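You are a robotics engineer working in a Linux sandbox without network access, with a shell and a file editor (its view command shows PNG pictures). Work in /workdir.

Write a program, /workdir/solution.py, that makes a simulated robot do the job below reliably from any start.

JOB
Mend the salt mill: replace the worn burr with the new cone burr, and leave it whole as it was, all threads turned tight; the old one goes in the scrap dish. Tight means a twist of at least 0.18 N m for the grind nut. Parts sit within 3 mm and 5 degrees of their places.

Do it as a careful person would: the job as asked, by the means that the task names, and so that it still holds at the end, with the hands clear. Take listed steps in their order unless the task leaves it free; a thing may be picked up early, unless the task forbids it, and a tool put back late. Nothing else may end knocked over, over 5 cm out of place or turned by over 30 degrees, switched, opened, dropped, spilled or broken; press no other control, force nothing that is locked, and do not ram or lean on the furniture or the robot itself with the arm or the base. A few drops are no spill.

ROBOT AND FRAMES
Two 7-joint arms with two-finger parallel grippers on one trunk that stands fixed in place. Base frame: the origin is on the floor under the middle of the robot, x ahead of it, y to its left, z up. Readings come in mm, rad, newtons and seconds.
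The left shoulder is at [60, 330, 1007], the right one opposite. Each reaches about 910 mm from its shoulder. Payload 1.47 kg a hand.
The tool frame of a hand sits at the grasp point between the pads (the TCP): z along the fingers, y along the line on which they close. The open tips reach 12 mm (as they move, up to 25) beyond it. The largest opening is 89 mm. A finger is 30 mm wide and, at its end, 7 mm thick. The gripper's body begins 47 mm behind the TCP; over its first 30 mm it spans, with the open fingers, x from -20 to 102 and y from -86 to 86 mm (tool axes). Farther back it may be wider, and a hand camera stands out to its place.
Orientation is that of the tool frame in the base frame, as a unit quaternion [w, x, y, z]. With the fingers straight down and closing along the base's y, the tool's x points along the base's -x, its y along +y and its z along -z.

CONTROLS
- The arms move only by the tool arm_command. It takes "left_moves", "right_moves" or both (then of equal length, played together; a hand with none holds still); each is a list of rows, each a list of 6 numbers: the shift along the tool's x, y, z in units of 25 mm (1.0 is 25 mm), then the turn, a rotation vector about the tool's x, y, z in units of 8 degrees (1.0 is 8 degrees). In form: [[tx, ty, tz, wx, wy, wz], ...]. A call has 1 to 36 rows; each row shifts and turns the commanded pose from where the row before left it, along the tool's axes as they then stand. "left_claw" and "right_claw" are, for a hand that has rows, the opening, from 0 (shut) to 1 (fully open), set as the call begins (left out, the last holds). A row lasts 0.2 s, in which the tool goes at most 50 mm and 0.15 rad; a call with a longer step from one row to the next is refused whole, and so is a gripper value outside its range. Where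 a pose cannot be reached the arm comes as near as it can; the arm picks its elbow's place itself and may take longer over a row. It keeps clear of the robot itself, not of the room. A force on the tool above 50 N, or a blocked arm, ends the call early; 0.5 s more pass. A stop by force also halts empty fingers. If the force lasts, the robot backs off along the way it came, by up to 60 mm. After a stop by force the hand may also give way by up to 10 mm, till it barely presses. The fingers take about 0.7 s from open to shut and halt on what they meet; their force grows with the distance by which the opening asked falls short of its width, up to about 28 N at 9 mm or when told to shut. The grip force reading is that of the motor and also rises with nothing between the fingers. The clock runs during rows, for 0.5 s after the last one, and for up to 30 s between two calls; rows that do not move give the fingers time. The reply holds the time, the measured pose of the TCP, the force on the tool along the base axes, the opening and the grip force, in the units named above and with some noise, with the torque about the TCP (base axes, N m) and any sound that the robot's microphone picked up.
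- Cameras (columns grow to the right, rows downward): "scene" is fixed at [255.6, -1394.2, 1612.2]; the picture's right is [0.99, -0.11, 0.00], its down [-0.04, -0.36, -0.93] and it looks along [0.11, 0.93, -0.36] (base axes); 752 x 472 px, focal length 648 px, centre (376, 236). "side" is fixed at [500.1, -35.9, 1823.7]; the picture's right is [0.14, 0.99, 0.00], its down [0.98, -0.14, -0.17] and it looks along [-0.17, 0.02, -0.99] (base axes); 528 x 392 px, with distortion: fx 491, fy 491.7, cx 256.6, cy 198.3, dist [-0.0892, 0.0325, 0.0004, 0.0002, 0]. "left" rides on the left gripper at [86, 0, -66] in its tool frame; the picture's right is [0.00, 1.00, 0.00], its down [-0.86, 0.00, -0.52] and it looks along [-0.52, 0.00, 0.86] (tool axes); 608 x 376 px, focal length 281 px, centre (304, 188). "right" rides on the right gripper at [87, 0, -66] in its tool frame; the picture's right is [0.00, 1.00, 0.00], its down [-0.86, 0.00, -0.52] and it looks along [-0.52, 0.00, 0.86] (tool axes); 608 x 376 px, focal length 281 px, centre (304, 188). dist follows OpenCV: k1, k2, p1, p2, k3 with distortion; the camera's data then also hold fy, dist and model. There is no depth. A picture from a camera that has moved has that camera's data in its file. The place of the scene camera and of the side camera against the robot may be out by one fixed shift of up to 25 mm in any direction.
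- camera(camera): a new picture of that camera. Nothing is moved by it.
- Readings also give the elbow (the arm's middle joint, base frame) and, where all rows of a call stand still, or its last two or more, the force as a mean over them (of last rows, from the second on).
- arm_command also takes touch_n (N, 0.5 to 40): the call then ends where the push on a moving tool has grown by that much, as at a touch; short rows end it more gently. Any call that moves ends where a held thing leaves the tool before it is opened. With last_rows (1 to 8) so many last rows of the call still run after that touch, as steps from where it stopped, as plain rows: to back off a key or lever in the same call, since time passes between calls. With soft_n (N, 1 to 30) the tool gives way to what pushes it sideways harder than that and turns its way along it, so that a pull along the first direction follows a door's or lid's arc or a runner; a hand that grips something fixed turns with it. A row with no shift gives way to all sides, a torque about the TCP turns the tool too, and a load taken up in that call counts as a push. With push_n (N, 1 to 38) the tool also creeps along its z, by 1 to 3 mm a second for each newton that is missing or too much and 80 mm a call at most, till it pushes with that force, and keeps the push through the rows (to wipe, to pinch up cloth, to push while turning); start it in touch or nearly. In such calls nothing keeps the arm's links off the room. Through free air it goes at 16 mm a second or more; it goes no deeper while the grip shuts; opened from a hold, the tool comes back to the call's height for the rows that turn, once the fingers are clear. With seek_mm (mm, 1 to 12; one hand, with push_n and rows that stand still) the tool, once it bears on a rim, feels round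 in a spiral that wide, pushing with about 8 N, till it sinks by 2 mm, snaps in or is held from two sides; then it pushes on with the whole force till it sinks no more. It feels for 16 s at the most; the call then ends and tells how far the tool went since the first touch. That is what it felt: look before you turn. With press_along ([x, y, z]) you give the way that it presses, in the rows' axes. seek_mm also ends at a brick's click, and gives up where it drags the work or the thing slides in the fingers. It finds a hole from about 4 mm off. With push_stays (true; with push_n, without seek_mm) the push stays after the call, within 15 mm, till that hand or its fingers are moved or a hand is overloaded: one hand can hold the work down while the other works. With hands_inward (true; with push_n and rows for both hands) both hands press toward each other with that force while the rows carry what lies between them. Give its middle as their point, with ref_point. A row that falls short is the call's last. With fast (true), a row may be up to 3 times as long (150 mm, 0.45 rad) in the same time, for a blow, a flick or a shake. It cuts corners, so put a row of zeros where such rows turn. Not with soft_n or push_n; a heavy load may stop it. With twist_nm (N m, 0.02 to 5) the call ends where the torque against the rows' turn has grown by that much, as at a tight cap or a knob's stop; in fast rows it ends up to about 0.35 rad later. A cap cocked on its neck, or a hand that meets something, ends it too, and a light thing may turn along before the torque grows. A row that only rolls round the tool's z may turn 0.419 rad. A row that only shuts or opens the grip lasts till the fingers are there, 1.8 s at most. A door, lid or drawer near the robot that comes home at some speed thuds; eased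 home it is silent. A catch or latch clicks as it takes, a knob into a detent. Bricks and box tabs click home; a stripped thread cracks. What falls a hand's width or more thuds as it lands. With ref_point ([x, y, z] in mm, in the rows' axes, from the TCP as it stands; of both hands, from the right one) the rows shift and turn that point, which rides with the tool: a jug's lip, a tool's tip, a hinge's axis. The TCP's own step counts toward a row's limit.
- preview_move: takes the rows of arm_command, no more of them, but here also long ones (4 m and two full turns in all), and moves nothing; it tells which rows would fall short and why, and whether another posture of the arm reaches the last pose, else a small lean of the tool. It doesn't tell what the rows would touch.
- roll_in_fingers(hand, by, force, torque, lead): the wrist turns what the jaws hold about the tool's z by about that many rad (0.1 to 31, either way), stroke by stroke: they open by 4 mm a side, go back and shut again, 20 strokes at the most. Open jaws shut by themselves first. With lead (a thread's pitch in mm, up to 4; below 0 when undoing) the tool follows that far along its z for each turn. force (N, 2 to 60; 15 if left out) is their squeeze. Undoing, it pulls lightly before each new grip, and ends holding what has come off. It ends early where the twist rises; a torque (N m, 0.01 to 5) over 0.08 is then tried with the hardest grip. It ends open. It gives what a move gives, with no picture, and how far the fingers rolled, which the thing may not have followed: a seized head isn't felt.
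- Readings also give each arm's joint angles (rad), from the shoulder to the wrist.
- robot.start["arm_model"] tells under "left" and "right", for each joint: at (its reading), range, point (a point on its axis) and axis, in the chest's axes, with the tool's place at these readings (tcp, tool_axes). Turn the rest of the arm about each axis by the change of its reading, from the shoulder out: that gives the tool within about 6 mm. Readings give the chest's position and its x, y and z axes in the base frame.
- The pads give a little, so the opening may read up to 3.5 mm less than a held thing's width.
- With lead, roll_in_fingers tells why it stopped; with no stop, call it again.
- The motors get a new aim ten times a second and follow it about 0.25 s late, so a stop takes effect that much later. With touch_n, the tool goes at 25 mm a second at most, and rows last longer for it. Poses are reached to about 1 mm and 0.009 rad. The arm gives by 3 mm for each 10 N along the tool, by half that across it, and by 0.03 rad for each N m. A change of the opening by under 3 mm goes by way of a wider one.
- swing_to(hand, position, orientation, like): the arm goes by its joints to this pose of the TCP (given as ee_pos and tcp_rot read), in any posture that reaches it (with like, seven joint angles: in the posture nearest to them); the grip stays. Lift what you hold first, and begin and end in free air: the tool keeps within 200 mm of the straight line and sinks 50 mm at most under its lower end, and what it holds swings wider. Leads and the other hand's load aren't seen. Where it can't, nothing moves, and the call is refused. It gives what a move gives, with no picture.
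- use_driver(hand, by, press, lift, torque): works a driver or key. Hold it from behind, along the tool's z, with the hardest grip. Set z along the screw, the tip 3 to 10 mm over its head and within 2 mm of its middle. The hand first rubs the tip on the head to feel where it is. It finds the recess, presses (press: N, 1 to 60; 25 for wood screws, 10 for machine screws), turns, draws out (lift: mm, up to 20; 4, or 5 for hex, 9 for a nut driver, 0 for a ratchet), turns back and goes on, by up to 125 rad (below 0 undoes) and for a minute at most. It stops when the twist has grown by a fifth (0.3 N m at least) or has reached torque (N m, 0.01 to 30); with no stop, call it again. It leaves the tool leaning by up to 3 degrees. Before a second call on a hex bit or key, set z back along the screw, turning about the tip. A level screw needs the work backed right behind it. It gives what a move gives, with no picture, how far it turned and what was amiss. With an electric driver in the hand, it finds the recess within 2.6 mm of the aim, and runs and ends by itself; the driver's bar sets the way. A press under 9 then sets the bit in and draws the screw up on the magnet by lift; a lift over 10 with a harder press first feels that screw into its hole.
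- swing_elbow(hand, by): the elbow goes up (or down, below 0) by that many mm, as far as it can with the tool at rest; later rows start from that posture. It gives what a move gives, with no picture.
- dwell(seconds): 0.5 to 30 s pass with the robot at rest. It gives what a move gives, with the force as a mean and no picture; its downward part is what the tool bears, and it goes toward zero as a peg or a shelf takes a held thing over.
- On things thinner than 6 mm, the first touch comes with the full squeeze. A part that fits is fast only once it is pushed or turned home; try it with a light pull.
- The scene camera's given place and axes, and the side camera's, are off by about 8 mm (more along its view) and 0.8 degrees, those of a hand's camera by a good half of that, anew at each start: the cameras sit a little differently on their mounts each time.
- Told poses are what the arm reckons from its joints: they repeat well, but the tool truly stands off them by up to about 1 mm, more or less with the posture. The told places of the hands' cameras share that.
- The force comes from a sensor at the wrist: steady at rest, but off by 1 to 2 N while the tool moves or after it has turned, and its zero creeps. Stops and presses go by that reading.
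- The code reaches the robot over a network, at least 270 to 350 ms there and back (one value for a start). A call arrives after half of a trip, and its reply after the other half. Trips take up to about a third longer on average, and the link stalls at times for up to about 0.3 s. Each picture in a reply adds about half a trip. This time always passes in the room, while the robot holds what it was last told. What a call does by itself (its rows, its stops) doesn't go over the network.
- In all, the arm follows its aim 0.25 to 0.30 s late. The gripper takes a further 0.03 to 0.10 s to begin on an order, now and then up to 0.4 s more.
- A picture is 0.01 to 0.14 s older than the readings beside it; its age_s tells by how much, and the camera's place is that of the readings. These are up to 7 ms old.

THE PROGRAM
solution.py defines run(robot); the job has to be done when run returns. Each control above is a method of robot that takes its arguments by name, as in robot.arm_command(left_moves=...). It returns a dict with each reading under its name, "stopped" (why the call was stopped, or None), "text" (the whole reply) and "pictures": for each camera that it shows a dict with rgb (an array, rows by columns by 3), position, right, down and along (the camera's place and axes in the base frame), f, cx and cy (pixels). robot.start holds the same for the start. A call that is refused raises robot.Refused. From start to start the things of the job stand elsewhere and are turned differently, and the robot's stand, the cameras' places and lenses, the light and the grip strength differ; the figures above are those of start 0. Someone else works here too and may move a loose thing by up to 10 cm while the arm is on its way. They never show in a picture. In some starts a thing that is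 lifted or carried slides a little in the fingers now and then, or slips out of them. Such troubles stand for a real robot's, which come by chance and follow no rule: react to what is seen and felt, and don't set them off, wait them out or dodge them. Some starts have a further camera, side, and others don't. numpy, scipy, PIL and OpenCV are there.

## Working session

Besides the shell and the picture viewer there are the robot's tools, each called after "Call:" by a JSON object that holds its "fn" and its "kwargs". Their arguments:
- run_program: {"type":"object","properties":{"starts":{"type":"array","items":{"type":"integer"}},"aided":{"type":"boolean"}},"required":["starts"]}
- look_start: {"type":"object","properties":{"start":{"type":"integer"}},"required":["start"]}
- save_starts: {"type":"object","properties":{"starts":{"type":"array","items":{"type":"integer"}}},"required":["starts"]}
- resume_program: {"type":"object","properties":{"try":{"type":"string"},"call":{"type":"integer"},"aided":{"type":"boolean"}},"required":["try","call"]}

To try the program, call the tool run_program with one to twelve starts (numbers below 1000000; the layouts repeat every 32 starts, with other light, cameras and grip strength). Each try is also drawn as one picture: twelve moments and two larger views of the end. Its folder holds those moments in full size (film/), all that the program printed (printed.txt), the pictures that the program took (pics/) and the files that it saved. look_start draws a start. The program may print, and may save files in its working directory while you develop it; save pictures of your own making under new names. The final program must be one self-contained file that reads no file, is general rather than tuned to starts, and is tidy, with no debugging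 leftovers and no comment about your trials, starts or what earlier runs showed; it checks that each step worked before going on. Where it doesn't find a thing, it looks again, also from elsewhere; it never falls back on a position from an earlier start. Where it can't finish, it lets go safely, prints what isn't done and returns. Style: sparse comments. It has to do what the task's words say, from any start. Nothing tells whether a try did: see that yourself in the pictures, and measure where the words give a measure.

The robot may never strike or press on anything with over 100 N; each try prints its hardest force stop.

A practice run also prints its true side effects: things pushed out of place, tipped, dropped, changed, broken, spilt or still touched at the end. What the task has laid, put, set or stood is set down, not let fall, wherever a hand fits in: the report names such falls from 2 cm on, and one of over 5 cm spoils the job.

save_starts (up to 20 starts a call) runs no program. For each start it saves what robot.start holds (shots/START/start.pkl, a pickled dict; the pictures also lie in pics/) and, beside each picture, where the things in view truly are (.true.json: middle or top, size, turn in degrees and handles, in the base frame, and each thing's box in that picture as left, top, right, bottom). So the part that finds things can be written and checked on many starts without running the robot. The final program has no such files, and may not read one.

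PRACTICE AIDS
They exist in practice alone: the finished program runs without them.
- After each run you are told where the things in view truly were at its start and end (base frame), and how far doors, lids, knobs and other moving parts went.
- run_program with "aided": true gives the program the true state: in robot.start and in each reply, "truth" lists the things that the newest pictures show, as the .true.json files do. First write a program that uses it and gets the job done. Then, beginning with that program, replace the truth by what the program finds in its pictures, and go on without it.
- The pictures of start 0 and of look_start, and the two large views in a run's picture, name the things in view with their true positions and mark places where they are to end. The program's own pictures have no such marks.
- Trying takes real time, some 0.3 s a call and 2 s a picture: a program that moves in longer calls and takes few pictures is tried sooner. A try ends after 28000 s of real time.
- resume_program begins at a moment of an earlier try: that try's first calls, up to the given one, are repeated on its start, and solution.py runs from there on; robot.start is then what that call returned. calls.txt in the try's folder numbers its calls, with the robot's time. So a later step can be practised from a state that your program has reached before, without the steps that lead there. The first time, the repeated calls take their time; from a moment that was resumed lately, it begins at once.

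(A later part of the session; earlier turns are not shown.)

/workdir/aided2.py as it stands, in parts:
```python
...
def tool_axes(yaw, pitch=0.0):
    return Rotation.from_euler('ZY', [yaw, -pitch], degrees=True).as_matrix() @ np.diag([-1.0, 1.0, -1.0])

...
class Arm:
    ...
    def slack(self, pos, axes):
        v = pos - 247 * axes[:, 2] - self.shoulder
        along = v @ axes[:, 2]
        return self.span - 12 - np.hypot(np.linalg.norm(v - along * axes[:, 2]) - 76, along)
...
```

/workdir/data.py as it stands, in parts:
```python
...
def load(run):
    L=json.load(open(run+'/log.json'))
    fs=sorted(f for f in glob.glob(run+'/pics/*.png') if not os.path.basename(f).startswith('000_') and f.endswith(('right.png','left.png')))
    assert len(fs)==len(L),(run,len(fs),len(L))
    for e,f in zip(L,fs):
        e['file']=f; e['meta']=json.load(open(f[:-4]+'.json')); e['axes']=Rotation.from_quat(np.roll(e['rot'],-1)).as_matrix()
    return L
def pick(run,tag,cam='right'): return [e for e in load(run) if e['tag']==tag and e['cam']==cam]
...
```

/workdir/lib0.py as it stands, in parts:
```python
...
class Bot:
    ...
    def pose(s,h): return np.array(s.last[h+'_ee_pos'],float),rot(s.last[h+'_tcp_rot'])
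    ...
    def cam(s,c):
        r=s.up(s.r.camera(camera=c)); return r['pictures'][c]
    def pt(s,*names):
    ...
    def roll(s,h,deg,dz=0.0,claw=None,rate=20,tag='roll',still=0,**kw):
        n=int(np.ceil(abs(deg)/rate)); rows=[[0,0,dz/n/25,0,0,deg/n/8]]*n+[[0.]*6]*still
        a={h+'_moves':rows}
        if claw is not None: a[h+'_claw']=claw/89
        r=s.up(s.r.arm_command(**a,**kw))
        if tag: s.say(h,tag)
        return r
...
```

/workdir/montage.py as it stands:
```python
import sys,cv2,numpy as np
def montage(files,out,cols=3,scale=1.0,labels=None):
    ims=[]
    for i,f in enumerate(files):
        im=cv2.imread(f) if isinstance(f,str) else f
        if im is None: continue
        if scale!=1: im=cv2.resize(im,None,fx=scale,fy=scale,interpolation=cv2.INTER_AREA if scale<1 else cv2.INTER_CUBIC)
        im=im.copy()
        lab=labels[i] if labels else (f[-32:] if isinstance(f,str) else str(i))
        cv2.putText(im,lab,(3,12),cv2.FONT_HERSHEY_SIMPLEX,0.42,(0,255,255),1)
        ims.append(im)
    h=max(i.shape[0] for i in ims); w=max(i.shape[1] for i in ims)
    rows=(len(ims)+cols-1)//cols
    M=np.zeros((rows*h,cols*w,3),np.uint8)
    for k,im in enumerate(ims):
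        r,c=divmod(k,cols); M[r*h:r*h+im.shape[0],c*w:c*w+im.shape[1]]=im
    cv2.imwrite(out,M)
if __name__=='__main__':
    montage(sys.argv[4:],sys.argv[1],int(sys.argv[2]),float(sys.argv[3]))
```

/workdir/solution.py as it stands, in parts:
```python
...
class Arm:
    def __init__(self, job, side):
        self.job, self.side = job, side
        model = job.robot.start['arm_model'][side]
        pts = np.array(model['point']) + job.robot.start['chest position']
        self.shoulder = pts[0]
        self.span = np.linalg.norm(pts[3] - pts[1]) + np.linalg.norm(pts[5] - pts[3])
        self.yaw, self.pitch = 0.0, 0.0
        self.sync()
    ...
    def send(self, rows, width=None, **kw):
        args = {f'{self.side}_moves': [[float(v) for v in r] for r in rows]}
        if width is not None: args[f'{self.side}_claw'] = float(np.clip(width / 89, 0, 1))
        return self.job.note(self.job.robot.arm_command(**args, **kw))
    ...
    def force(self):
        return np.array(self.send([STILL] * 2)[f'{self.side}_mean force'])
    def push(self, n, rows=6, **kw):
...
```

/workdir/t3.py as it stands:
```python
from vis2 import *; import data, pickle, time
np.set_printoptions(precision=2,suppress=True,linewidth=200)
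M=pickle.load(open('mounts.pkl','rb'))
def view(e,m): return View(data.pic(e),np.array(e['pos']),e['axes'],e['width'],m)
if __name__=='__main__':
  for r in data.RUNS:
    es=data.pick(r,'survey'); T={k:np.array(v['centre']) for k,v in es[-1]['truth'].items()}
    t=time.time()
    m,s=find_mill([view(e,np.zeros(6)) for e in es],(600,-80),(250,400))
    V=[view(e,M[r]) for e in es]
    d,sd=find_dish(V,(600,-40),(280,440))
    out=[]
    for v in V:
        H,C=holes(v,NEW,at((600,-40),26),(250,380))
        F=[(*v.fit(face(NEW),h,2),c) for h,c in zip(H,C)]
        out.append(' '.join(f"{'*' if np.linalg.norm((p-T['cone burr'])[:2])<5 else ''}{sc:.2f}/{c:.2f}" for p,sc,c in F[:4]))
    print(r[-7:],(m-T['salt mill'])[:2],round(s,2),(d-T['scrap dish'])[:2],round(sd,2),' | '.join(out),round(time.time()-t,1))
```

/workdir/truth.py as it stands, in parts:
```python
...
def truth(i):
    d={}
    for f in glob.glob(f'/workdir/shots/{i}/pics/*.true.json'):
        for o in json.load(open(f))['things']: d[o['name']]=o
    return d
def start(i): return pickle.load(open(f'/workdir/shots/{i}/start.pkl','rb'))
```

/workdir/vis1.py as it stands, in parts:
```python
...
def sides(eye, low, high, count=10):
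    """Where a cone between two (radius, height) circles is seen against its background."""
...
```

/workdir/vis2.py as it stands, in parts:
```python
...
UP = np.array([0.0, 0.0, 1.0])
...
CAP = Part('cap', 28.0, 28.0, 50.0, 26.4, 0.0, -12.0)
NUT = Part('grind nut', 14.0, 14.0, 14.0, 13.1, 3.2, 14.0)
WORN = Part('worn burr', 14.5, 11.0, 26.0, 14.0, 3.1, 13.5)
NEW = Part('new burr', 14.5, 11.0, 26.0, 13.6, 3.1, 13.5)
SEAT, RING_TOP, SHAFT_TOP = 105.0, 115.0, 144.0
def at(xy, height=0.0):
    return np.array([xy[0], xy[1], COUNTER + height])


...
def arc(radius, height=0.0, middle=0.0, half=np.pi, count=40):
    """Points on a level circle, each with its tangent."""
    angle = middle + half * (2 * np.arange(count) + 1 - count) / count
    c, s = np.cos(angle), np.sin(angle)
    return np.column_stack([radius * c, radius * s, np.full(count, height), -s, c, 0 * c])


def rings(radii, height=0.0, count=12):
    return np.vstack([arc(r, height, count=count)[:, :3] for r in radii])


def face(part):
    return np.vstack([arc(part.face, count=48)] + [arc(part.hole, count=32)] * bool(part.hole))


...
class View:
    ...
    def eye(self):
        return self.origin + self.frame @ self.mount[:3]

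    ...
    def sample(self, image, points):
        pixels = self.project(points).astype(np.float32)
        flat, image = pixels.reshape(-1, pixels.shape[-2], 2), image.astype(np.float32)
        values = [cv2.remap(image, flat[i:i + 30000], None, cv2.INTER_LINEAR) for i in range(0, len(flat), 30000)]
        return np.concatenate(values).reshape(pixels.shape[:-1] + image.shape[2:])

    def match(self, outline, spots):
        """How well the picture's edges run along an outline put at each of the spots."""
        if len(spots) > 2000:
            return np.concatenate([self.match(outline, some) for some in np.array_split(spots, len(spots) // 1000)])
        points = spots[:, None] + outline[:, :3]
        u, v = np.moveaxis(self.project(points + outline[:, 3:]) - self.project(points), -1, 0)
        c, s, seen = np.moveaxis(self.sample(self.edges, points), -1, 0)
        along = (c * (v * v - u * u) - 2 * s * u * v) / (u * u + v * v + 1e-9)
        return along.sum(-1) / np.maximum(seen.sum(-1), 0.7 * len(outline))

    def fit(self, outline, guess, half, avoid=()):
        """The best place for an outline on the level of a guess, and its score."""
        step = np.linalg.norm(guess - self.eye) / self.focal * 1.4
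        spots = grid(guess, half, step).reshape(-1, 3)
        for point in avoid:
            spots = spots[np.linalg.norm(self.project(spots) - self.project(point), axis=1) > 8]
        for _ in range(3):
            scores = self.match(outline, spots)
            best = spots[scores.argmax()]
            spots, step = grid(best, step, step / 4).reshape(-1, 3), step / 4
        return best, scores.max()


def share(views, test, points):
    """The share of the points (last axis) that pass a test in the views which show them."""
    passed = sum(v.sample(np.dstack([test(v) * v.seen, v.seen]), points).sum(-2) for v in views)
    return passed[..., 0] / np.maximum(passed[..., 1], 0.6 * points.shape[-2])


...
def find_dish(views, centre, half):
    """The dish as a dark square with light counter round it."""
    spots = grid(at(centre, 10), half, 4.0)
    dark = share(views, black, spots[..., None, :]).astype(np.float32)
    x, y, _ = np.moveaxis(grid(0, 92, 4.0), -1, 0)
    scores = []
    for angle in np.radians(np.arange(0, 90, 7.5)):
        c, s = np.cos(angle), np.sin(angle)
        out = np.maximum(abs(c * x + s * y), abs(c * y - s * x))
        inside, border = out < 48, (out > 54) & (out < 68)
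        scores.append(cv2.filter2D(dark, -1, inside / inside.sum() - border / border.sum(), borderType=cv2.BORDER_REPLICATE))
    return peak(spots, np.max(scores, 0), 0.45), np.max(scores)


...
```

View /workdir/v/m.png

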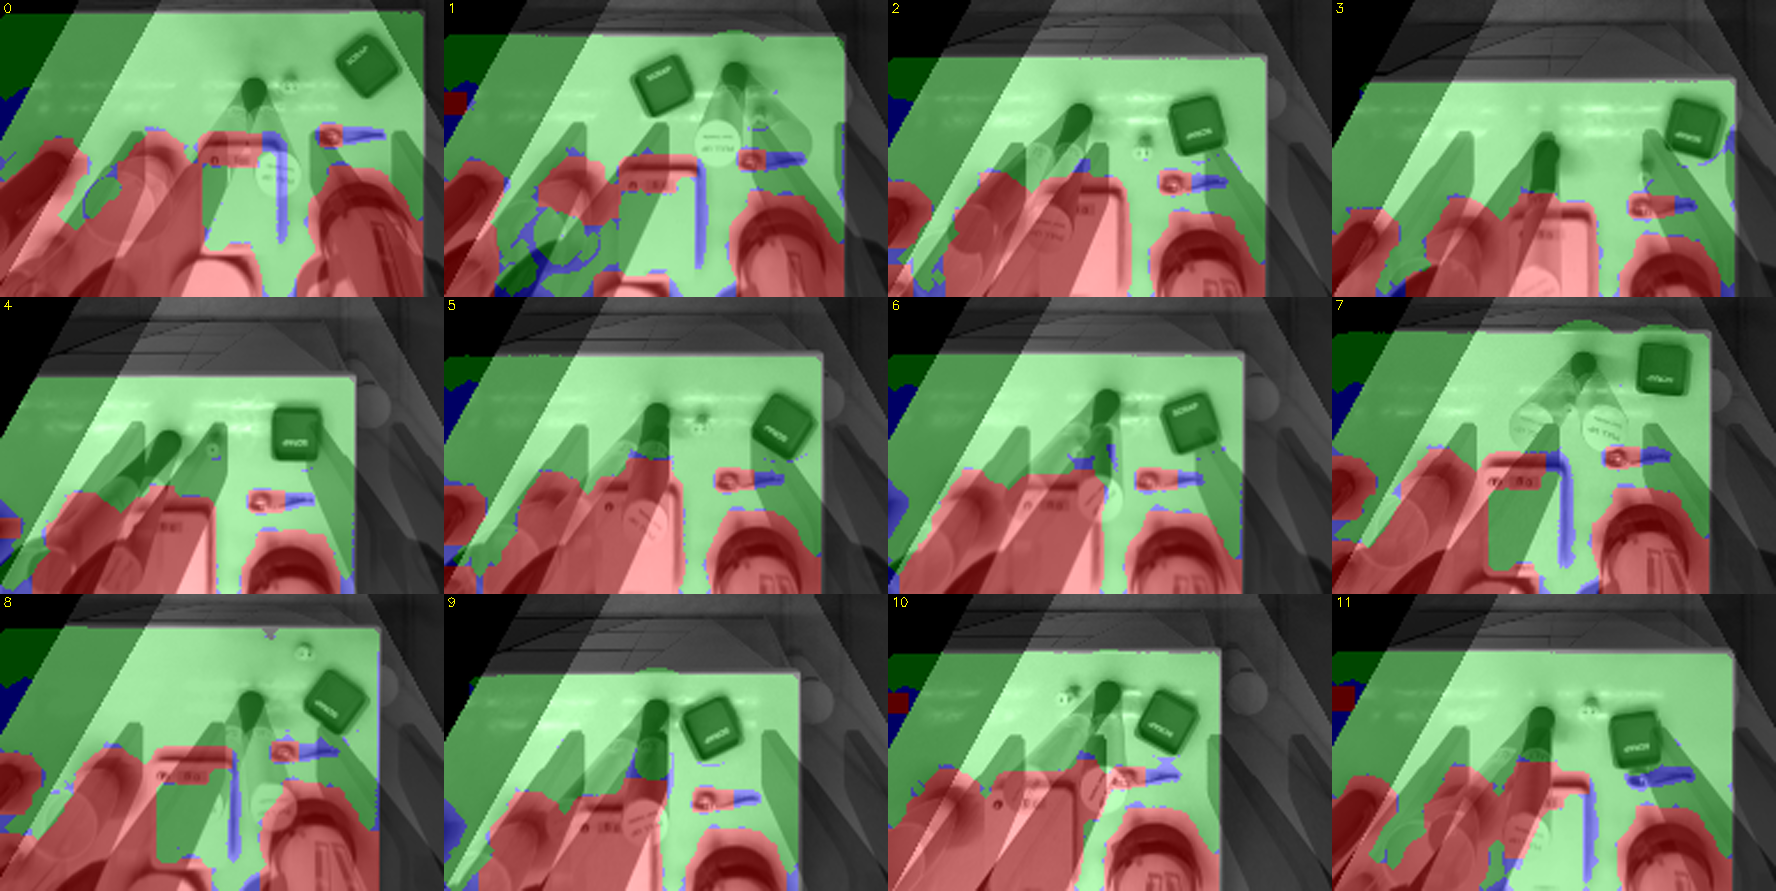

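```bash
cd /workdir && cat truth.py | head -30; grep -h "insert\|tight\|heard\|twist stop" runs/017_start{4,7,2}/printed.txt | cut -c1-330; grep -h "MOVED\|SLID\|DROP" runs/017_start*/printed.txt | cut -c1-220 | head -20; python - <<'E'
import pickle,json,glob,numpy as np
import aided2 as A
class R: pass
o=[]
for s in range(32):
    st=pickle.load(open(f'shots/{s}/start.pkl','rb'))
    T={}
    for f in glob.glob(f'shots/{s}/pics/*.true.json'):
        t=json.load(open(f)); 
        for x in (t.get('things',[]) if isinstance(t,dict) else t): T[x['name']]=x
    r=R(); r.start=st; j=R(); j.robot=r; j.state=st
    Ra,La=A.Arm(j,'right'),A.Arm(j,'left')
    m=np.array(T['salt mill']['centre']); d=np.array(T['scrap dish']['centre']); b=np.array(T['cone burr']['centre'])
    f=lambda a,p,h,ax:int(a.slack(np.array([p[0],p[1],890+h]),ax))
    o.append(f"{s}:m{f(Ra,m,190,A.tool_axes(0))} L{f(La,m,76,A.tool_axes(-8,55))} d{f(Ra,d,44,A.tool_axes(0))} b{f(Ra,b,40,A.tool_axes(0))} mb{int(np.linalg.norm((m-b)[:2]))}")
    if s<4: print(st['left_ee_pos'],st['left_tcp_rot'],st['right_ee_pos'],st['right_tcp_rot'])
print(' | '.join(o))
E
```

```text
import json,glob,pickle
def truth(i):
    d={}
    for f in glob.glob(f'/workdir/shots/{i}/pics/*.true.json'):
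        for o in json.load(open(f))['things']: d[o['name']]=o
    return d
def start(i): return pickle.load(open(f'/workdir/shots/{i}/start.pkl','rb'))
  [48.6] heard pop
[314] insert cone burr touch 142.7 push 130.4 end 105.1 seat 105 F [-0.5, -0.1, 4.9] [655.0, -146.0, 1008.0] 1
[344] insert grind nut touch 136.8 push 136.7 end 136.7 seat 137 F [-0.3, -0.6, 4.3] [655.0, -146.0, 1034.0] 0
[447] twist stop k 13 yaw -197 T [0.02, 0.03, -0.1] [-0.05, 0.0, 0.09] nut [655.0, -146.0, 1028.0] -63.0 stopped in row 8 (right hand):
[466] tight [(0.1, -0.15, -4), (0.17, -0.19, -7), (0.12, -0.21, -8), (0.14, -0.22, -9), (0.18, -0.26, -11), (0.21, -0.28, -14), (0.27, -0.33, -17), (0.3, -0.37, -20), (0.34, -0.4, -23), (0.4, -0.5, -25), (0.36, -0.45, -25), (0.24, -0.33, -27), (0.25, -0.33, -27), (0.19, -0.24, -27)]
  [495.8] heard snap
[496] insert mill cap touch 113.7 push 104.8 end 104.8 seat 105 F [-6.2, 0.0, 15.7] [655.0, -146.0, 1020.0] 0
  [51.9] heard pop
[321] insert cone burr touch 105.2 push 105.2 end 105.2 seat 105 F [-0.8, -0.2, 4.5] [583.0, -146.0, 1008.0] 0
[362] insert grind nut touch 137.1 push 137.0 end 137.0 seat 137 F [-1.6, -0.5, 4.7] [583.0, -146.0, 1034.0] 0
[466] twist stop k 13 yaw -212 T [0.0, -0.01, -0.18] [0.07, -0.14, 0.14] nut [583.0, -146.0, 1028.0] -167.0 stopped in row 9 (right hand):
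[487] tight [(0.24, -0.21, -39), (0.32, -0.28, -42), (0.3, -0.24, -43), (0.25, -0.26, -43), (0.22, -0.22, -43), (0.17, -0.16, -43), (0.13, -0.07, -43), (0.24, -0.22, -43), (0.32, -0.28, -44), (0.38, -0.35, -47), (0.35, -0.37, -48), (0.33, -0.32, -48), (0.26, -0.24, -49), (0.22, -0.18, -49)]
  [515.3] heard snap
[515] insert mill cap touch 107.6 push 104.8 end 104.8 seat 105 F [-4.5, -2.7, 17.6] [583.0, -146.0, 1020.0] 0
  [49.7] heard pop
[329] insert cone burr touch 143.9 push 143.9 end 105.6 seat 105 F [-0.5, 0.2, 0.7] [578.0, -198.0, 1009.0] 0
[363] insert grind nut touch 144.0 push 143.9 end 136.9 seat 137 F [0.2, -0.1, 0.3] [577.0, -197.0, 1034.0] 0
[479] twist stop k 13 yaw -190 T [0.17, 0.0, -0.11] [-0.04, -0.3, 0.11] nut [577.0, -197.0, 1028.0] -115.0 stopped in row 6 (right hand):
[500] tight [(0.2, -0.14, -13), (0.2, -0.16, -16), (0.24, -0.18, -19), (0.31, -0.29, -23), (0.37, -0.27, -24), (0.35, -0.26, -26), (0.4, -0.31, -28), (0.33, -0.26, -28), (0.29, -0.21, -28), (0.22, -0.14, -29), (0.2, -0.09, -29), (0.12, -0.04, -29), (0.15, -0.02, -30), (0.18, -0.11, -33)]
[540] insert mill cap touch 117.4 push 114.9 end 105.0 seat 105 F [-6.5, -1.4, 17.4] [579.0, -198.0, 1022.0] 5
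  [239.7] SLID cone burr [-0.5  0.5 23.9  0. ] -> [-0.4 -0.3 23.6  5. ] tcp [ 567.7   72.5 1084.5] w 27.9
  [241.9] SLID cone burr [-0.4 -0.3 23.6  5. ] -> [-0.4 -0.5 23.9  0. ] tcp [ 614.6 -101.3 1084.9] w 27.9
  [226.3] SLID worn burr [ 0.4  0.3 24.5  0. ] -> [ 0.1  0.7 24.1  7. ] tcp [ 553.6  109.7 1085. ] w 28.3
  [227.8] SLID worn burr [ 0.1  0.7 24.1  7. ] -> [ 0.2  0.6 24.9  1. ] tcp [ 552.6  110.2 1020.9] w 28.3
  [304.8] MOVED cone burr [616.0, -397.0, 903.0] 105.0 -> [563.0, -414.0, 903.0] 105.0 tilt 0 L [558.7, -66.0, 966.5] R [616.4, -397.2, 951.9]
  [304.8] MOVED cone burr [563.0, -414.0, 903.0] 105.0 -> [539.0, -422.0, 903.0] 106.0 tilt 0 L [558.7, -66.0, 966.5] R [616.4, -397.2, 951.9]
  [246.0] SLID cone burr [-0.  -0.3 23.7  0. ] -> [ 0.1  0.2 23.4  6. ] tcp [ 692.4 -158.5 1084.3] w 28.8
  [249.1] SLID cone burr [ 0.1  0.2 23.4  6. ] -> [-0.4 -0.1 23.5  0. ] tcp [ 664.3 -469.  1083.5] w 28.8
  [219.9] SLID worn burr [ 0.1  0.4 24.2  0. ] -> [ 0.3  0.3 24.  12. ] tcp [ 630.6   46.6 1084.5] w 28.3
  [221.5] SLID worn burr [ 0.3  0.3 24.  12. ] -> [ 0.5 -0.6 24.4  6. ] tcp [ 630.3   45.1 1020.2] w 28.3
  [223.6] SLID worn burr [ 0.5 -0.6 24.4  6. ] -> [ 0.2 -0.2 24.1  1. ] tcp [631.3  46.5 963.1] w 28.3
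  [223.6] SLID worn burr [ 0.2 -0.2 24.1  1. ] -> [ 0.4  0.8 26.1  1. ] tcp [631.3  46.5 963.1] w 28.3
  [227.6] SLID worn burr [ 0.4  0.8 26.1  1. ] -> [ 0.9 -0.2 24.2  1. ] tcp [631.1  46.2 931.2] w 28.3
  [294.5] MOVED cone burr [565.0, -486.0, 903.0] 143.0 -> [543.0, -542.0, 903.0] 143.0 tilt 0 L [590.1, -154.3, 966.3] R [564.6, -486.2, 952.3]
  [294.5] MOVED cone burr [543.0, -542.0, 903.0] 143.0 -> [536.0, -559.0, 904.0] 143.0 tilt 5 L [590.1, -154.3, 966.3] R [564.6, -486.2, 952.3]
  [39.7] MOVED mill cap [578.0, -198.0, 1020.0] -102.0 -> [579.0, -194.0, 1020.0] -103.0 tilt 1 L [571.2, -192.7, 966.7] R [578.7, -205.4, 1075.2]
  [226.0] SLID worn burr [-0.1  0.6 24.6  0. ] -> [ 0.3 -0.  24.8  7. ] tcp [ 589.3   56.3 1085.6] w 28.9
  [227.7] SLID worn burr [ 0.3 -0.  24.8  7. ] -> [ 0.7  0.1 24.3  0. ] tcp [ 589.4   55.2 1020.3] w 28.9
  [251.7] SLID cone burr [-0.1 -0.1 23.7  0. ] -> [ 0.1 -0.1 24.2  2. ] tcp [ 632.   -56.5 1084.2] w 28.9
  [255.8] SLID cone burr [ 0.1 -0.1 24.2  2. ] -> [ 0.2  0.6 24.   0. ] tcp [ 586.  -527.5 1083. ] w 28.9
[356.1, 163.3, 1193.1] [0.0, 0.0, 1.0, 0.0] [347.2, -181.4, 1240.6] [0.001, 0.0, 1.0, 0.002]
[297.0, 118.8, 1272.2] [0.0, 0.0, 1.0, 0.0] [302.1, -106.6, 1280.7] [0.0, 0.0, 1.0, 0.0]
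[320.0, 21.7, 1169.8] [-0.001, -0.001, 1.0, -0.002] [328.1, -213.8, 1284.4] [0.001, -0.001, 1.0, 0.001]
[374.8, 113.7, 1170.1] [0.0, 0.0, 1.0, 0.0] [347.0, -180.9, 1195.5] [0.0, 0.0, 1.0, -0.001]Traceback (most recent call last):
  File "<stdin>", line 13, in <module>
KeyError: 'scrap dish'
```

```bash
cd /workdir && python - <<'E'
import numpy as np
import aided2 as A
from truth import *
class R: pass
o=[];P=[]
for s in range(32):
    st=start(s); T=truth(s)
    r=R(); r.start=st; j=R(); j.robot=r; j.state=st
    Ra,La=A.Arm(j,'right'),A.Arm(j,'left')
    g=lambda n:np.array(T[n]['centre']) if n in T else np.full(3,np.nan)
    m,d,b=g('salt mill'),g('scrap dish'),g('cone burr')
    f=lambda a,p,h,ax:f"{a.slack(np.array([p[0],p[1],890+h]),ax):.0f}"
    o.append(f"{s}:m{f(Ra,m,190,A.tool_axes(0))} L{f(La,m,76,A.tool_axes(-8,55))} d{f(Ra,d,44,A.tool_axes(0))} b{f(Ra,b,40,A.tool_axes(0))} mb{np.linalg.norm((m-b)[:2]):.0f}")
    P.append(st['left_ee_pos']+st['right_ee_pos']+st['left_tcp_rot']+st['right_tcp_rot'])
print(' | '.join(o)); print(np.min(P,0),np.max(P,0))
E
grep -h "MOVED" runs/017_start*/printed.txt | cut -c1-200 | tail -n +6
```

```text
0:m63 L327 d189 b40 mb96 | 1:m77 L246 d37 b123 mb79 | 2:m76 L105 d32 b53 mb150 | 3:m117 L222 d9 b52 mb158 | 4:m3 L95 dnan b-45 mb212 | 5:m30 L27 d25 b83 mb98 | 6:m142 L158 d67 b125 mb202 | 7:m62 L141 d-10 b88 mb95 | 8:m80 L168 dnan b90 mb101 | 9:m115 L270 d87 b139 mb86 | 10:m47 L212 d27 b144 mb163 | 11:m63 L141 d61 b33 mb110 | 12:m89 L178 d62 b189 mb78 | 13:m51 L125 dnan b109 mb109 | 14:m62 L48 d62 b-24 mb222 | 15:m101 L208 d16 b94 mb97 | 16:m38 L56 d48 b157 mb95 | 17:m21 L172 d34 b55 mb145 | 18:m100 L246 d71 b68 mb119 | 19:m22 L238 d-18 b-58 mb149 | 20:m117 L291 d67 b123 mb100 | 21:m141 L149 d107 b124 mb108 | 22:m50 L224 dnan b10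 mb178 | 23:m66 L266 d37 b86 mb154 | 24:m55 L51 d134 b196 mb118 | 25:m101 L198 d34 b112 mb141 | 26:m107 L117 d136 b266 mb136 | 27:m66 L91 d102 b213 mb212 | 28:m45 L222 d43 b14 mb103 | 29:m11 L96 d7 b53 mb95 | 30:m58 L179 d-41 b33 mb118 | 31:m116 L159 d46 b71 mb146
[ 2.8620e+02 -8.3000e+00  1.1693e+03  2.8340e+02 -2.7770e+02  1.1945e+03
 -1.0000e-03 -3.0000e-03  1.0000e+00 -2.0000e-03 -1.0000e-03 -1.0000e-03
  1.0000e+00 -2.0000e-03] [ 5.2070e+02  1.9610e+02  1.2927e+03  4.0640e+02 -1.0660e+02  1.2958e+03
  1.0000e-03  2.0000e-03  1.0000e+00  1.0000e-03  2.0000e-03  1.0000e-03
  1.0000e+00  2.0000e-03]
  [381.2] MOVED grind nut [577.0, -197.0, 1033.0] 93.0 -> [580.0, -194.0, 1033.0] -68.0 tilt 1 L [571.7, -193.3, 966.2] R [579.8, -197.7, 1051.6]
  [385.1] MOVED cone burr [580.0, -195.0, 1008.0] 156.0 -> [577.0, -198.0, 1008.0] 156.0 tilt 0 L [569.8, -195.4, 966.1] R [579.4, -194.0, 1051.5]
  [385.1] MOVED grind nut [580.0, -194.0, 1033.0] -68.0 -> [577.0, -197.0, 1033.0] -68.0 tilt 0 L [569.8, -195.4, 966.1] R [579.4, -194.0, 1051.5]
  [405.9] MOVED grind nut [578.0, -198.0, 1032.0] -29.0 -> [579.0, -194.0, 1032.0] 169.0 tilt 1 L [571.5, -193.2, 966.2] R [579.1, -198.2, 1051.3]
  [418.4] MOVED grind nut [579.0, -194.0, 1032.0] 8.0 -> [577.0, -198.0, 1031.0] 8.0 tilt 0 L [569.6, -195.6, 966.0] R [579.0, -194.6, 1049.9]
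  [54.6] MOVED mill cap [-433.0, -264.0, 37.0] -149.0 -> [-742.0, -239.0, 25.0] -39.0 tilt 0 L [483.1, -185.6, 966.1] R [514.3, -346.3, 956.4]
  [333.2] MOVED grind nut [615.0, -397.0, 897.0] -133.0 -> [560.0, -426.0, 897.0] -152.0 tilt 0 L [575.1, -145.5, 965.7] R [614.2, -397.1, 939.8]
  [333.2] MOVED grind nut [560.0, -426.0, 897.0] -152.0 -> [529.0, -441.0, 897.0] -152.0 tilt 0 L [575.1, -145.5, 965.7] R [614.2, -397.1, 939.8]
  [332.0] MOVED grind nut [565.0, -295.0, 897.0] -111.0 -> [598.0, -352.0, 897.0] -109.0 tilt 0 L [462.6, -64.9, 966.5] R [565.2, -294.7, 940.0]
```

```bash
cd /workdir && cat > t6.py <<'E'
from t3 import *
from montage import montage
Rr=np.arange(10,32,0.25); Hh=np.arange(95,148,0.5); ims=[];labs=[]
for tags in [('bare_above','bare_held'),('nut_on','nut_back'),('worn_on',),('burr_on','over_grind nut'),('over_mill cap',),('over_cone burr','ready_cone burr')]:
    S=[]
    for r in data.RUNS:
        for e in data.load(r):
            if e['cam']=='right' and e['tag'] in tags:
                v=view(e,M[r]); c=at(e['truth']['salt mill']['centre']); d=v.eye-c; mid=np.arctan2(d[1],d[0])
                c,_=v.fit(arc(16.5,115,mid,1.6),c,1.5)
                S.append([v.match(arc(rad,0,mid,1.75,50),c+Hh[:,None]*UP) for rad in Rr])
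    S=np.mean(S,0); pk=(S==ndimage.maximum_filter(S,(5,9)))&(S>0.55)
    print(tags,[(float(Rr[i]),float(Hh[j]),round(float(S[i,j]),2)) for i,j in sorted(zip(*np.nonzero(pk)),key=lambda t:-S[t])][:9])
E
python t6.py
```

```text
('bare_above', 'bare_held') [(16.5, 115.0, 2.02), (28.0, 103.5, 1.55), (25.25, 104.0, 1.5), (25.0, 113.5, 1.38), (12.75, 106.5, 1.2), (27.25, 109.0, 1.06), (25.0, 96.0, 0.81), (23.25, 115.5, 0.63), (21.25, 125.0, 0.59)]
('nut_on', 'nut_back') [(16.5, 115.0, 2.06), (25.25, 103.5, 1.57), (25.25, 114.0, 1.56), (13.5, 144.0, 1.3), (28.75, 104.5, 1.25), (24.5, 118.0, 1.17), (14.75, 116.5, 1.1), (23.25, 115.0, 1.0), (25.25, 95.5, 0.97)]
('worn_on',) [(16.5, 115.0, 2.22), (25.25, 103.5, 1.65), (25.25, 113.5, 1.56), (28.75, 104.5, 1.27), (24.5, 117.5, 1.27), (23.0, 114.0, 1.14), (25.5, 96.0, 0.98), (14.5, 130.0, 0.98), (14.75, 116.0, 0.97)]
('burr_on', 'over_grind nut') [(16.5, 115.0, 1.9), (25.25, 114.0, 1.6), (25.0, 103.0, 1.58), (14.75, 117.0, 1.3), (28.5, 104.5, 1.25), (24.5, 118.0, 1.07), (25.25, 96.0, 0.99), (16.25, 120.0, 0.9), (23.0, 114.5, 0.9)]
('over_mill cap',) [(25.25, 104.0, 1.57), (16.5, 115.0, 1.48), (25.25, 114.5, 1.4), (28.5, 104.5, 1.23), (24.5, 118.5, 1.08), (23.0, 114.5, 1.04), (14.25, 115.0, 0.99), (23.0, 108.5, 0.82), (31.0, 112.0, 0.76)]
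('over_cone burr', 'ready_cone burr') [(16.5, 115.0, 2.19), (25.25, 114.0, 1.64), (25.25, 103.5, 1.51), (12.5, 106.0, 1.29), (28.75, 104.5, 1.24), (31.25, 112.0, 0.75), (28.25, 121.5, 0.72), (30.25, 117.0, 0.71), (22.75, 128.0, 0.65)]
```

```bash
cd /workdir && grep -n -B6 -A8 "swing_to" e*.py | cut -c1-220 | head -60; cat runs/018_start2/printed.txt | cut -c1-260 | head -30; cat > t7.py <<'E'
from t3 import *
for name,part,tags in [('grind nut',NUT,('far_grind nut','near_grind nut','put_grind nut','bare_above')),('mill cap',CAP,('far_mill cap','near_mill cap','put_mill cap','far_grind nut')),('cone burr',NEW,('far_cone burr','near_cone burr')),('worn burr',WORN,('put_worn burr',))]:
  for tag in tags:
    o=[]
    for r in data.RUNS:
        e=data.pick(r,tag)[0]; v=view(e,M[r]); c=np.array(e['truth'][name]['centre'],float)+part.height/2*UP
        if v.sample(v.seen,c+rings([part.face])).mean()<.7: continue
        p,s=v.fit(face(part),c,3)
        av=[np.array(e['truth'][n]['centre'],float)+h*UP for n,h in (('grind nut',7),('cone burr',13),('worn burr',13),('mill cap',25)) if n in e['truth']]
        q,s2=v.fit(face(part),c,130 if v.eye[2]>1040 else 60,av+[p])
        o.append(f"{s:.2f}/{s2:.2f}")
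    print(name,tag,*o,flush=True)
E
python t7.py
```

```text
at R [ 578.7 -205.3 1075.5] [ 0.78  0.23 -0.63  1.49  0.13  1.46  1.51] L [ 571.5 -192.8  966.8] [ 0.49  0.62  0.56  1.56 -1.56  0.83 -1.37] [-5.0, 7.4, 2.5]
elbow up R [ 578.7 -205.3 1075.5] [ 0.78  0.23 -0.63  1.49  0.13  1.46  1.51] L [ 571.6 -192.7  966.7] [ 0.49  0.62  0.56  1.56 -1.56  0.83 -1.37] [-4.9, 7.3, 2.5]
time: 41.4
left_ee_pos: [571.6, -192.7, 966.7]
left_tcp_rot: [0.465, 0.06, 0.882, -0.044]
left_contact_force: [-4.9, 7.3, 2.5]
left_ft_torque: [-1.07, -0.49, -0.46]
left_grip_width: 55.1
left_gripper_
-188 R [ 577.6 -189.  1073.2] [ 0.66  0.23 -0.47  1.48  0.11  1.46  0.33] L [ 571.1 -194.8  966.7] [ 0.51  0.64  0.56  1.54 -1.54  0.87 -1.4 ] [-2.4, 1.8, 2.6]
-268 R [ 577.5 -190.1 1074.5] [ 0.81  0.25 -0.65  1.47  0.16  1.47  1.7 ] L [ 570.9 -194.4  966.5] [ 0.51  0.63  0.56  1.54 -1.54  0.87 -1.39] [-3.3, 3.6, 2.8]
swung R [ 576.6 -188.2 1113.9] [ 0.18  0.23  0.11  1.33 -0.02  1.58  0.42] L [ 570.9 -194.8  966.6] [ 0.51  0.64  0.56  1.54 -1.53  0.87 -1.4 ] [-2.8, 2.9, 3.5]
51.2 time: 51.2
left_ee_pos: [570.9, -194.8, 966.6]
left_tcp_rot: [0.461, 0.061, 0.885, -0.031]
left_contact_force: [-2.8, 2.9, 3.5]
left_ft_torque: [-0.11, -0.27, 0.01]
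left_grip_width: 55.1
left_gripper_
-108 R [ 578.1 -196.2 1076.5] [ 0.07  0.2   0.21  1.48 -0.04  1.46 -0.98] L [ 570.4 -195.1  966.7] [ 0.51  0.64  0.56  1.54 -1.54  0.87 -1.4 ] [-3.4, 2.1, 3.1]
-268 R [ 578.1 -196.9 1076.3] [ 0.25  0.2  -0.    1.48  0.    1.46  1.78] L [ 570.5 -194.6  966.7] [ 0.51  0.63  0.56  1.54 -1.54  0.87 -1.4 ] [-3.5, 3.0, 2.6]
-108 R [ 577.8 -196.  1076. ] [ 0.07  0.2   0.21  1.48 -0.04  1.46 -0.98] L [ 570.1 -195.1  966.7] [ 0.51  0.63  0.56  1.54 -1.54  0.87 -1.4 ] [-3.2, 1.4, 2.2]
-268 R [ 578.9 -197.4 1076.9] [ 0.26  0.2  -0.01  1.48  0.    1.46  1.79] L [ 571.5 -194.2  966.5] [ 0.51  0.63  0.56  1.54 -1.54  0.87 -1.4 ] [-2.2, 2.1, 1.6]
grind nut far_grind nut 1.64/0.66 1.39/0.68 1.41/0.78 1.66/0.70 1.34/0.66 1.47/0.64 1.33/0.65 1.70/0.67 1.42/0.65 1.55/0.71 1.59/0.65 1.50/0.63
grind nut near_grind nut 1.11/0.47 1.67/0.47 1.31/0.44 1.42/0.43 1.27/0.49 1.36/0.51 1.72/0.59 1.31/0.53 1.52/0.50 1.86/0.52 1.19/0.45
grind nut put_grind nut 1.27/0.43 1.76/0.45 1.47/0.46 1.51/0.40 1.44/0.45 1.46/0.46 1.46/0.47 1.86/0.48 1.58/0.47 1.63/0.49 1.82/0.44 1.45/0.44
grind nut bare_above 1.28/0.63 1.42/0.45
mill cap far_mill cap 1.67/0.66 1.70/0.71 1.75/0.65 1.67/0.69 1.74/0.71 1.67/0.77 1.56/0.78 1.78/0.72 1.56/0.69 1.58/0.78 1.60/0.80 1.75/0.71
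mill cap near_mill cap 1.47/0.83 1.59/0.86 1.83/0.50 1.67/0.53 1.43/0.52 1.68/0.57 1.59/0.58 1.85/0.75 1.64/0.76 1.71/0.55 1.85/0.43 1.52/0.50
mill cap put_mill cap 1.37/0.64 1.61/0.88 1.79/0.52 1.60/0.55 1.44/0.54 1.77/0.64 1.61/0.57 1.94/0.74 1.66/0.80 1.62/0.47 1.82/0.46 1.47/0.43
mill cap far_grind nut 1.63/0.62 1.07/0.61 1.96/0.74 1.86/0.74 1.75/0.72 1.90/0.77 1.86/0.73 2.05/0.58 1.71/0.57 1.88/0.54 2.13/0.64 1.85/0.65
cone burr far_cone burr 1.59/0.63 1.49/0.51 1.59/0.69 1.54/0.69 1.61/0.53 1.60/0.47 1.42/0.61 1.69/0.55 1.47/0.52 1.55/0.96 1.74/0.66 1.24/0.50
cone burr near_cone burr 1.32/0.46 1.28/0.35 1.22/0.53 1.29/0.69 1.12/0.47 1.25/0.46 1.10/0.34 1.36/0.47 1.26/0.45 1.36/0.45 1.34/0.51 1.32/0.44
worn burr put_worn burr 1.57/0.63 1.48/0.60 1.76/0.87 1.56/0.78 1.89/0.79 1.78/0.77 1.35/0.58 1.94/0.82 1.56/0.71 1.62/0.79 1.76/0.75 1.67/0.77
```

```bash
cd /workdir && cat > main.py <<'E'
"""Replaces the worn burr of a salt mill.

The left hand steadies the mill. The right hand does the work and finds everything with its own camera.
Lengths are in mm, heights count from the counter, and a hand's yaw and pitch are in degrees.
"""
from collections import namedtuple

import cv2
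import numpy as np
from scipy import ndimage
from scipy.optimize import least_squares
from scipy.spatial.transform import Rotation

# face and hole: radii of the edges seen on top; sink: the TCP over the top when gripped;
# rim and rest: heights of the underside where the part meets the mill and where it comes to lie.
Part = namedtuple('Part', 'name radius height face hole sink rim rest')
CAP = Part('cap', 28.0, 50.0, 26.4, 0.0, -12.0, 115.0, 105.0)
NUT = Part('grind nut', 14.0, 14.0, 13.1, 3.2, 14.0, 144.0, 137.0)
WORN = Part('worn burr', 14.5, 26.0, 14.0, 3.1, 13.5, 144.0, 105.0)
NEW = Part('new burr', 14.5, 26.0, 13.6, 3.1, 13.5, 144.0, 105.0)

COUNTER = 890.0
MILL_RADIUS, RING_TOP, SHAFT_TOP = 29.0, 115.0, 144.0
RING_EDGES = ((16.5, 115.0), (25.25, 114.0), (25.25, 103.75), (28.5, 104.5))
NUT_HOME, THREAD_PITCH, THREAD_TURNS = 145.0, 1.0, 6.0
DISH_RADIUS, DISH_HEIGHT, DISH_FLOOR = 64.0, 20.0, 4.0

CRUISE = 196.0
WORK_YAW, STROKE = -188.0, 160.0
HOLD_YAW, HOLD_PITCH, HOLD_HEIGHT = -8.0, 55.0, 76.0
OPEN = 89.0
SURE, LIKELY = 1.0, 0.7

UP = np.array([0.0, 0.0, 1.0])
STILL = [0.0] * 6


class Stuck(Exception):
    """The job cannot go on."""


class Dropped(Exception):
    """The carried part has left the fingers."""


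def at(xy, height=0.0):
    return np.array([xy[0], xy[1], COUNTER + height])


def apart(a, b):
    return np.linalg.norm(np.asarray(a)[..., :2] - np.asarray(b)[..., :2], axis=-1)


def heading(degrees):
    return np.array([np.cos(np.radians(degrees)), np.sin(np.radians(degrees)), 0.0])


def tool_axes(yaw, pitch=0.0):
    """Fingers down, tipped by pitch toward the heading yaw; the camera is on the side facing away from it."""
    return Rotation.from_euler('ZY', [yaw, -pitch], degrees=True).as_matrix() @ np.diag([-1.0, 1.0, -1.0])


def grid(centre, half, step):
    x, y = np.meshgrid(*[np.arange(-h, h + step / 2, step) for h in np.broadcast_to(half, 2)], indexing='ij')
    return np.stack([x, y, 0 * x], -1) + centre


def arc(radius, height=0.0, middle=0.0, half=np.pi, count=40):
    """Points on a level circle, each with its tangent."""
    angle = middle + half * (2 * np.arange(count) + 1 - count) / count
    c, s = np.cos(angle), np.sin(angle)
    return np.column_stack([radius * c, radius * s, np.full(count, height), -s, c, 0 * c])


def rings(radii, heights=(0.0,), count=12):
    return np.vstack([arc(r, h, count=count)[:, :3] for r in radii for h in heights])


def face(part, height=0.0):
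    edges = [(part.face, 48), (part.hole, 32)]
    return np.vstack([arc(radius, height, count=count) for radius, count in edges if radius])


def finger_boxes(width):
    tip, half = 26.5 - 14.5 * (width / OPEN) ** 2.4, width / 2
    boxes = [((-15, 15), (half, half + 7), (-25, tip)), ((-15, 15), (half + 6, half + 14), (-40, tip - 14)),
             ((-19, 19), (half + 4, half + 34), (-58, tip - 48))]
    return [(x, (side * y[0], side * y[1]), z) for x, y, z in boxes for side in (1, -1)]


def hand_points(width):
    body = [((-18, 18), (-width / 2 - 42, width / 2 + 42), (-100, -40)), ((-38, 38), (-56, 56), (-200, -65)),
            ((-60, -38), (-20, 20), (-135, -95)), ((40, 110), (-20, 20), (-120, -55))]
    lattices = [np.meshgrid(*[np.linspace(a, b, int(abs(b - a) / 18) + 2) for a, b in box])
                for box in finger_boxes(width) + body]
    return np.vstack([np.stack(lattice, -1).reshape(-1, 3) for lattice in lattices])


def clearance(points, obstacles):
    """The least gap between points and upright cylinders (x, y, radius, height)."""
    beside = apart(points[:, None], obstacles) - obstacles[:, 2]
    return np.maximum(beside, points[:, None, 2] - COUNTER - obstacles[:, 3]).min()


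class View:
    """A picture of the working hand's camera, whose mounting error is a shift and a turn."""

    def __init__(self, picture, tcp, axes, width, mount):
        self.mount = mount
        self.origin = np.array(picture['position'], float)
        self.frame = np.array([picture['right'], picture['down'], picture['along']], float).T
        self.focal, self.centre = picture['f'], np.array([picture['cx'], picture['cy']]) - 0.5
        rgb = cv2.GaussianBlur(np.asarray(picture['rgb'], np.float32), (0, 0), 0.8) + 1
        self.seen = np.ones(rgb.shape[:2], np.float32)
        for box in finger_boxes(width):
            self.hide(np.stack(np.meshgrid(*box), -1).reshape(-1, 3) @ axes.T + tcp)
        margin = 5 if mount.any() else 35
        self.seen = cv2.erode(self.seen, np.ones((margin, margin), np.uint8))

        # Colours are taken against the counter, which is the commonest light one.
        grey = rgb.mean(2)
        low, high = np.percentile(grey[self.seen > 0], [72, 90])
        tone = rgb / np.median(rgb[(grey >= low) & (grey <= high)], axis=0)
        self.light = tone.mean(2)
        self.warmth = np.log((tone[..., 0] + 0.03) / (tone[..., 2] + 0.03))

        tone = np.log(tone + 0.15)
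        gx, gy = cv2.Sobel(tone, -1, 1, 0, scale=0.125), cv2.Sobel(tone, -1, 0, 1, scale=0.125)
        xx, yy, xy = (gx * gx).mean(2), (gy * gy).mean(2), (gx * gy).mean(2)
        energy = cv2.GaussianBlur(xx + yy, (0, 0), 1.8) + 3 * np.percentile(xx + yy, 30) + 0.012 ** 2
        self.edges = np.dstack([(xx - yy) / energy * self.seen, 2 * xy / energy * self.seen, self.seen])

    @property
    def eye(self):
        return self.origin + self.frame @ self.mount[:3]

    def project(self, points, mount=None):
        mount = self.mount if mount is None else mount
        frame = self.frame @ Rotation.from_rotvec(mount[3:]).as_matrix()
        p = (points - self.origin - self.frame @ mount[:3]) @ frame
        return self.focal * p[..., :2] / np.maximum(p[..., 2:], 1) + self.centre

    def hide(self, points):
        cv2.fillConvexPoly(self.seen, cv2.convexHull(self.project(points).astype(np.int32)), 0)

    def sample(self, image, points):
        pixels = self.project(points).astype(np.float32)
        flat, image = pixels.reshape(-1, pixels.shape[-2], 2), np.asarray(image, np.float32)
        values = [cv2.remap(image, flat[i:i + 30000], None, cv2.INTER_LINEAR) for i in range(0, len(flat), 30000)]
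        return np.concatenate(values).reshape(pixels.shape[:-1] + image.shape[2:])

    def match(self, outline, spots):
        """How well the picture's edges run along an outline put at each of the spots."""
        if len(spots) > 2000:
            return np.concatenate([self.match(outline, some) for some in np.array_split(spots, len(spots) // 1000)])
        points = spots[:, None] + outline[:, :3]
        u, v = np.moveaxis(self.project(points + outline[:, 3:]) - self.project(points), -1, 0)
        c, s, seen = np.moveaxis(self.sample(self.edges, points), -1, 0)
        along = (c * (v * v - u * u) - 2 * s * u * v) / (u * u + v * v + 1e-9)
        return along.sum(-1) / np.maximum(seen.sum(-1), 0.7 * len(outline))

    def fit(self, outline, guess, half, avoid=()):
        """The best place for an outline on the level of a guess, and its score."""
        step = np.linalg.norm(guess + outline[0, :3] - self.eye) / self.focal * 1.4
        spots = grid(guess, half, step).reshape(-1, 3)
        for point in avoid:
            spots = spots[apart(self.project(spots), self.project(point)) > 8]
        for _ in range(3):
            scores = self.match(outline, spots)
            best = spots[scores.argmax()]
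            spots, step = grid(best, step, step / 4).reshape(-1, 3), step / 4
        return best, scores.max()

    def fit_in_depth(self, outline, guess, half, rises):
        """As fit, but also on other levels along the line of sight."""
        ray = guess - self.eye
        return max((self.fit(outline, guess + rise * ray / ray[2], half) for rise in rises), key=lambda found: found[1])

    def lettering(self, top):
        """The dark marks on the cap's top, by radius and degree."""
        marks = self.sample(self.light, top + rings(np.arange(5, 23), count=360).reshape(-1, 360, 3))
        return np.minimum(marks / (cv2.GaussianBlur(marks, (0, 0), 12) + 0.02) - 1, 0)


def share(views, test, points):
    """The share of the points (last axis) that pass a test in the views which show them."""
    passed = sum(v.sample(np.dstack([test(v) * v.seen, v.seen]), points).sum(-2) for v in views)
    return passed[..., 0] / np.maximum(passed[..., 1], 0.6 * points.shape[-2])


def peak(spots, scores, least):
    if scores.max() < least:
        return None
    best = spots.reshape(-1, 3)[scores.argmax()]
    return spots[(scores > scores.max() - 0.03) & (apart(spots, best) < 30)].mean(0)[:2]


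def brown(view):
    return (view.warmth > 0.18) & (view.light < 0.42)


def rusty(view):
    return view.warmth > 0.25


def black(view):
    return np.clip((0.85 - view.light) / 0.35, 0, 1) * (view.warmth < 0.12)


def plain(view):
    light = cv2.GaussianBlur(np.minimum(view.light, 0.97), (0, 0), 1.0)
    return (light > 0.62) & (np.hypot(*np.gradient(light)) < 0.016)


def find_mill(views, centre, half):
    """The mill by its wooden body with steel above it."""
    spots = grid(at(centre), half, 5.0)
    wood = share(views, brown, spots[..., None, :] + rings([18], (3, 15, 30, 42), 6))
    above = share(views, brown, spots[..., None, :] + rings([22], (100, 112), 6))
    return peak(spots, wood - 0.5 * above, 0.55)


def find_dish(views, centre, half):
    """The dish as a dark square with light counter round it."""
    spots = grid(at(centre, DISH_HEIGHT / 2), half, 4.0)
    dark = share(views, black, spots[..., None, :]).astype(np.float32)
    x, y, _ = np.moveaxis(grid(0, 92, 4.0), -1, 0)
    scores = []
    for angle in np.radians(np.arange(0, 90, 7.5)):
        c, s = np.cos(angle), np.sin(angle)
        out = np.maximum(abs(c * x + s * y), abs(c * y - s * x))
        inside, border = out < 48, (out > 54) & (out < 68)
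        scores.append(cv2.filter2D(dark, -1, inside / inside.sum() - border / border.sum()))
    return peak(spots, np.max(scores, 0), 0.42)


def map_counter(views, centre, things):
    """Spots on the counter, the free room round each, and the clutter behind them; known things are left out."""
    spots = grid(at(centre), (350, 480), 5.0)
    for view in views:
        for x, y, radius, height in things:
            view.hide(at((x, y)) + rings([radius + 8], (0, height)))
    free = share(views, plain, spots[..., None, :] + rings([2], count=4)) > 0.7
    for x, y, radius, height in things:
        free |= apart(spots, (x, y)) < radius + 0.3 * height + 18
    labels, _ = ndimage.label(ndimage.binary_opening(free, iterations=2))
    free = labels == np.bincount(labels[labels > 0]).argmax()
    bulky = ndimage.binary_opening(np.maximum.accumulate(free) & ~free, np.ones((13, 13)))
    depth = 5 * ndimage.distance_transform_edt(bulky)[::4, ::4]
    cells = (depth > 0) & (depth < 70)
    clutter = np.column_stack([spots[::4, ::4][cells][:, :2], np.full(cells.sum(), 14), 60 + 3.5 * depth[cells]])
    return spots, 5 * ndimage.distance_transform_edt(np.pad(free, 1))[1:-1, 1:-1], clutter


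def calibrate(views, pixels, guess):
    """The camera's mounting error, the place of a point that all views show, and the misfit in pixels."""
    def misfit(x):
        errors = [view.project(guess + [x[6], x[7], 0], x[:6]) - pixel for view, pixel in zip(views, pixels)]
        return np.r_[np.ravel(errors), x[:3] / 15, x[3:6] / 0.025]
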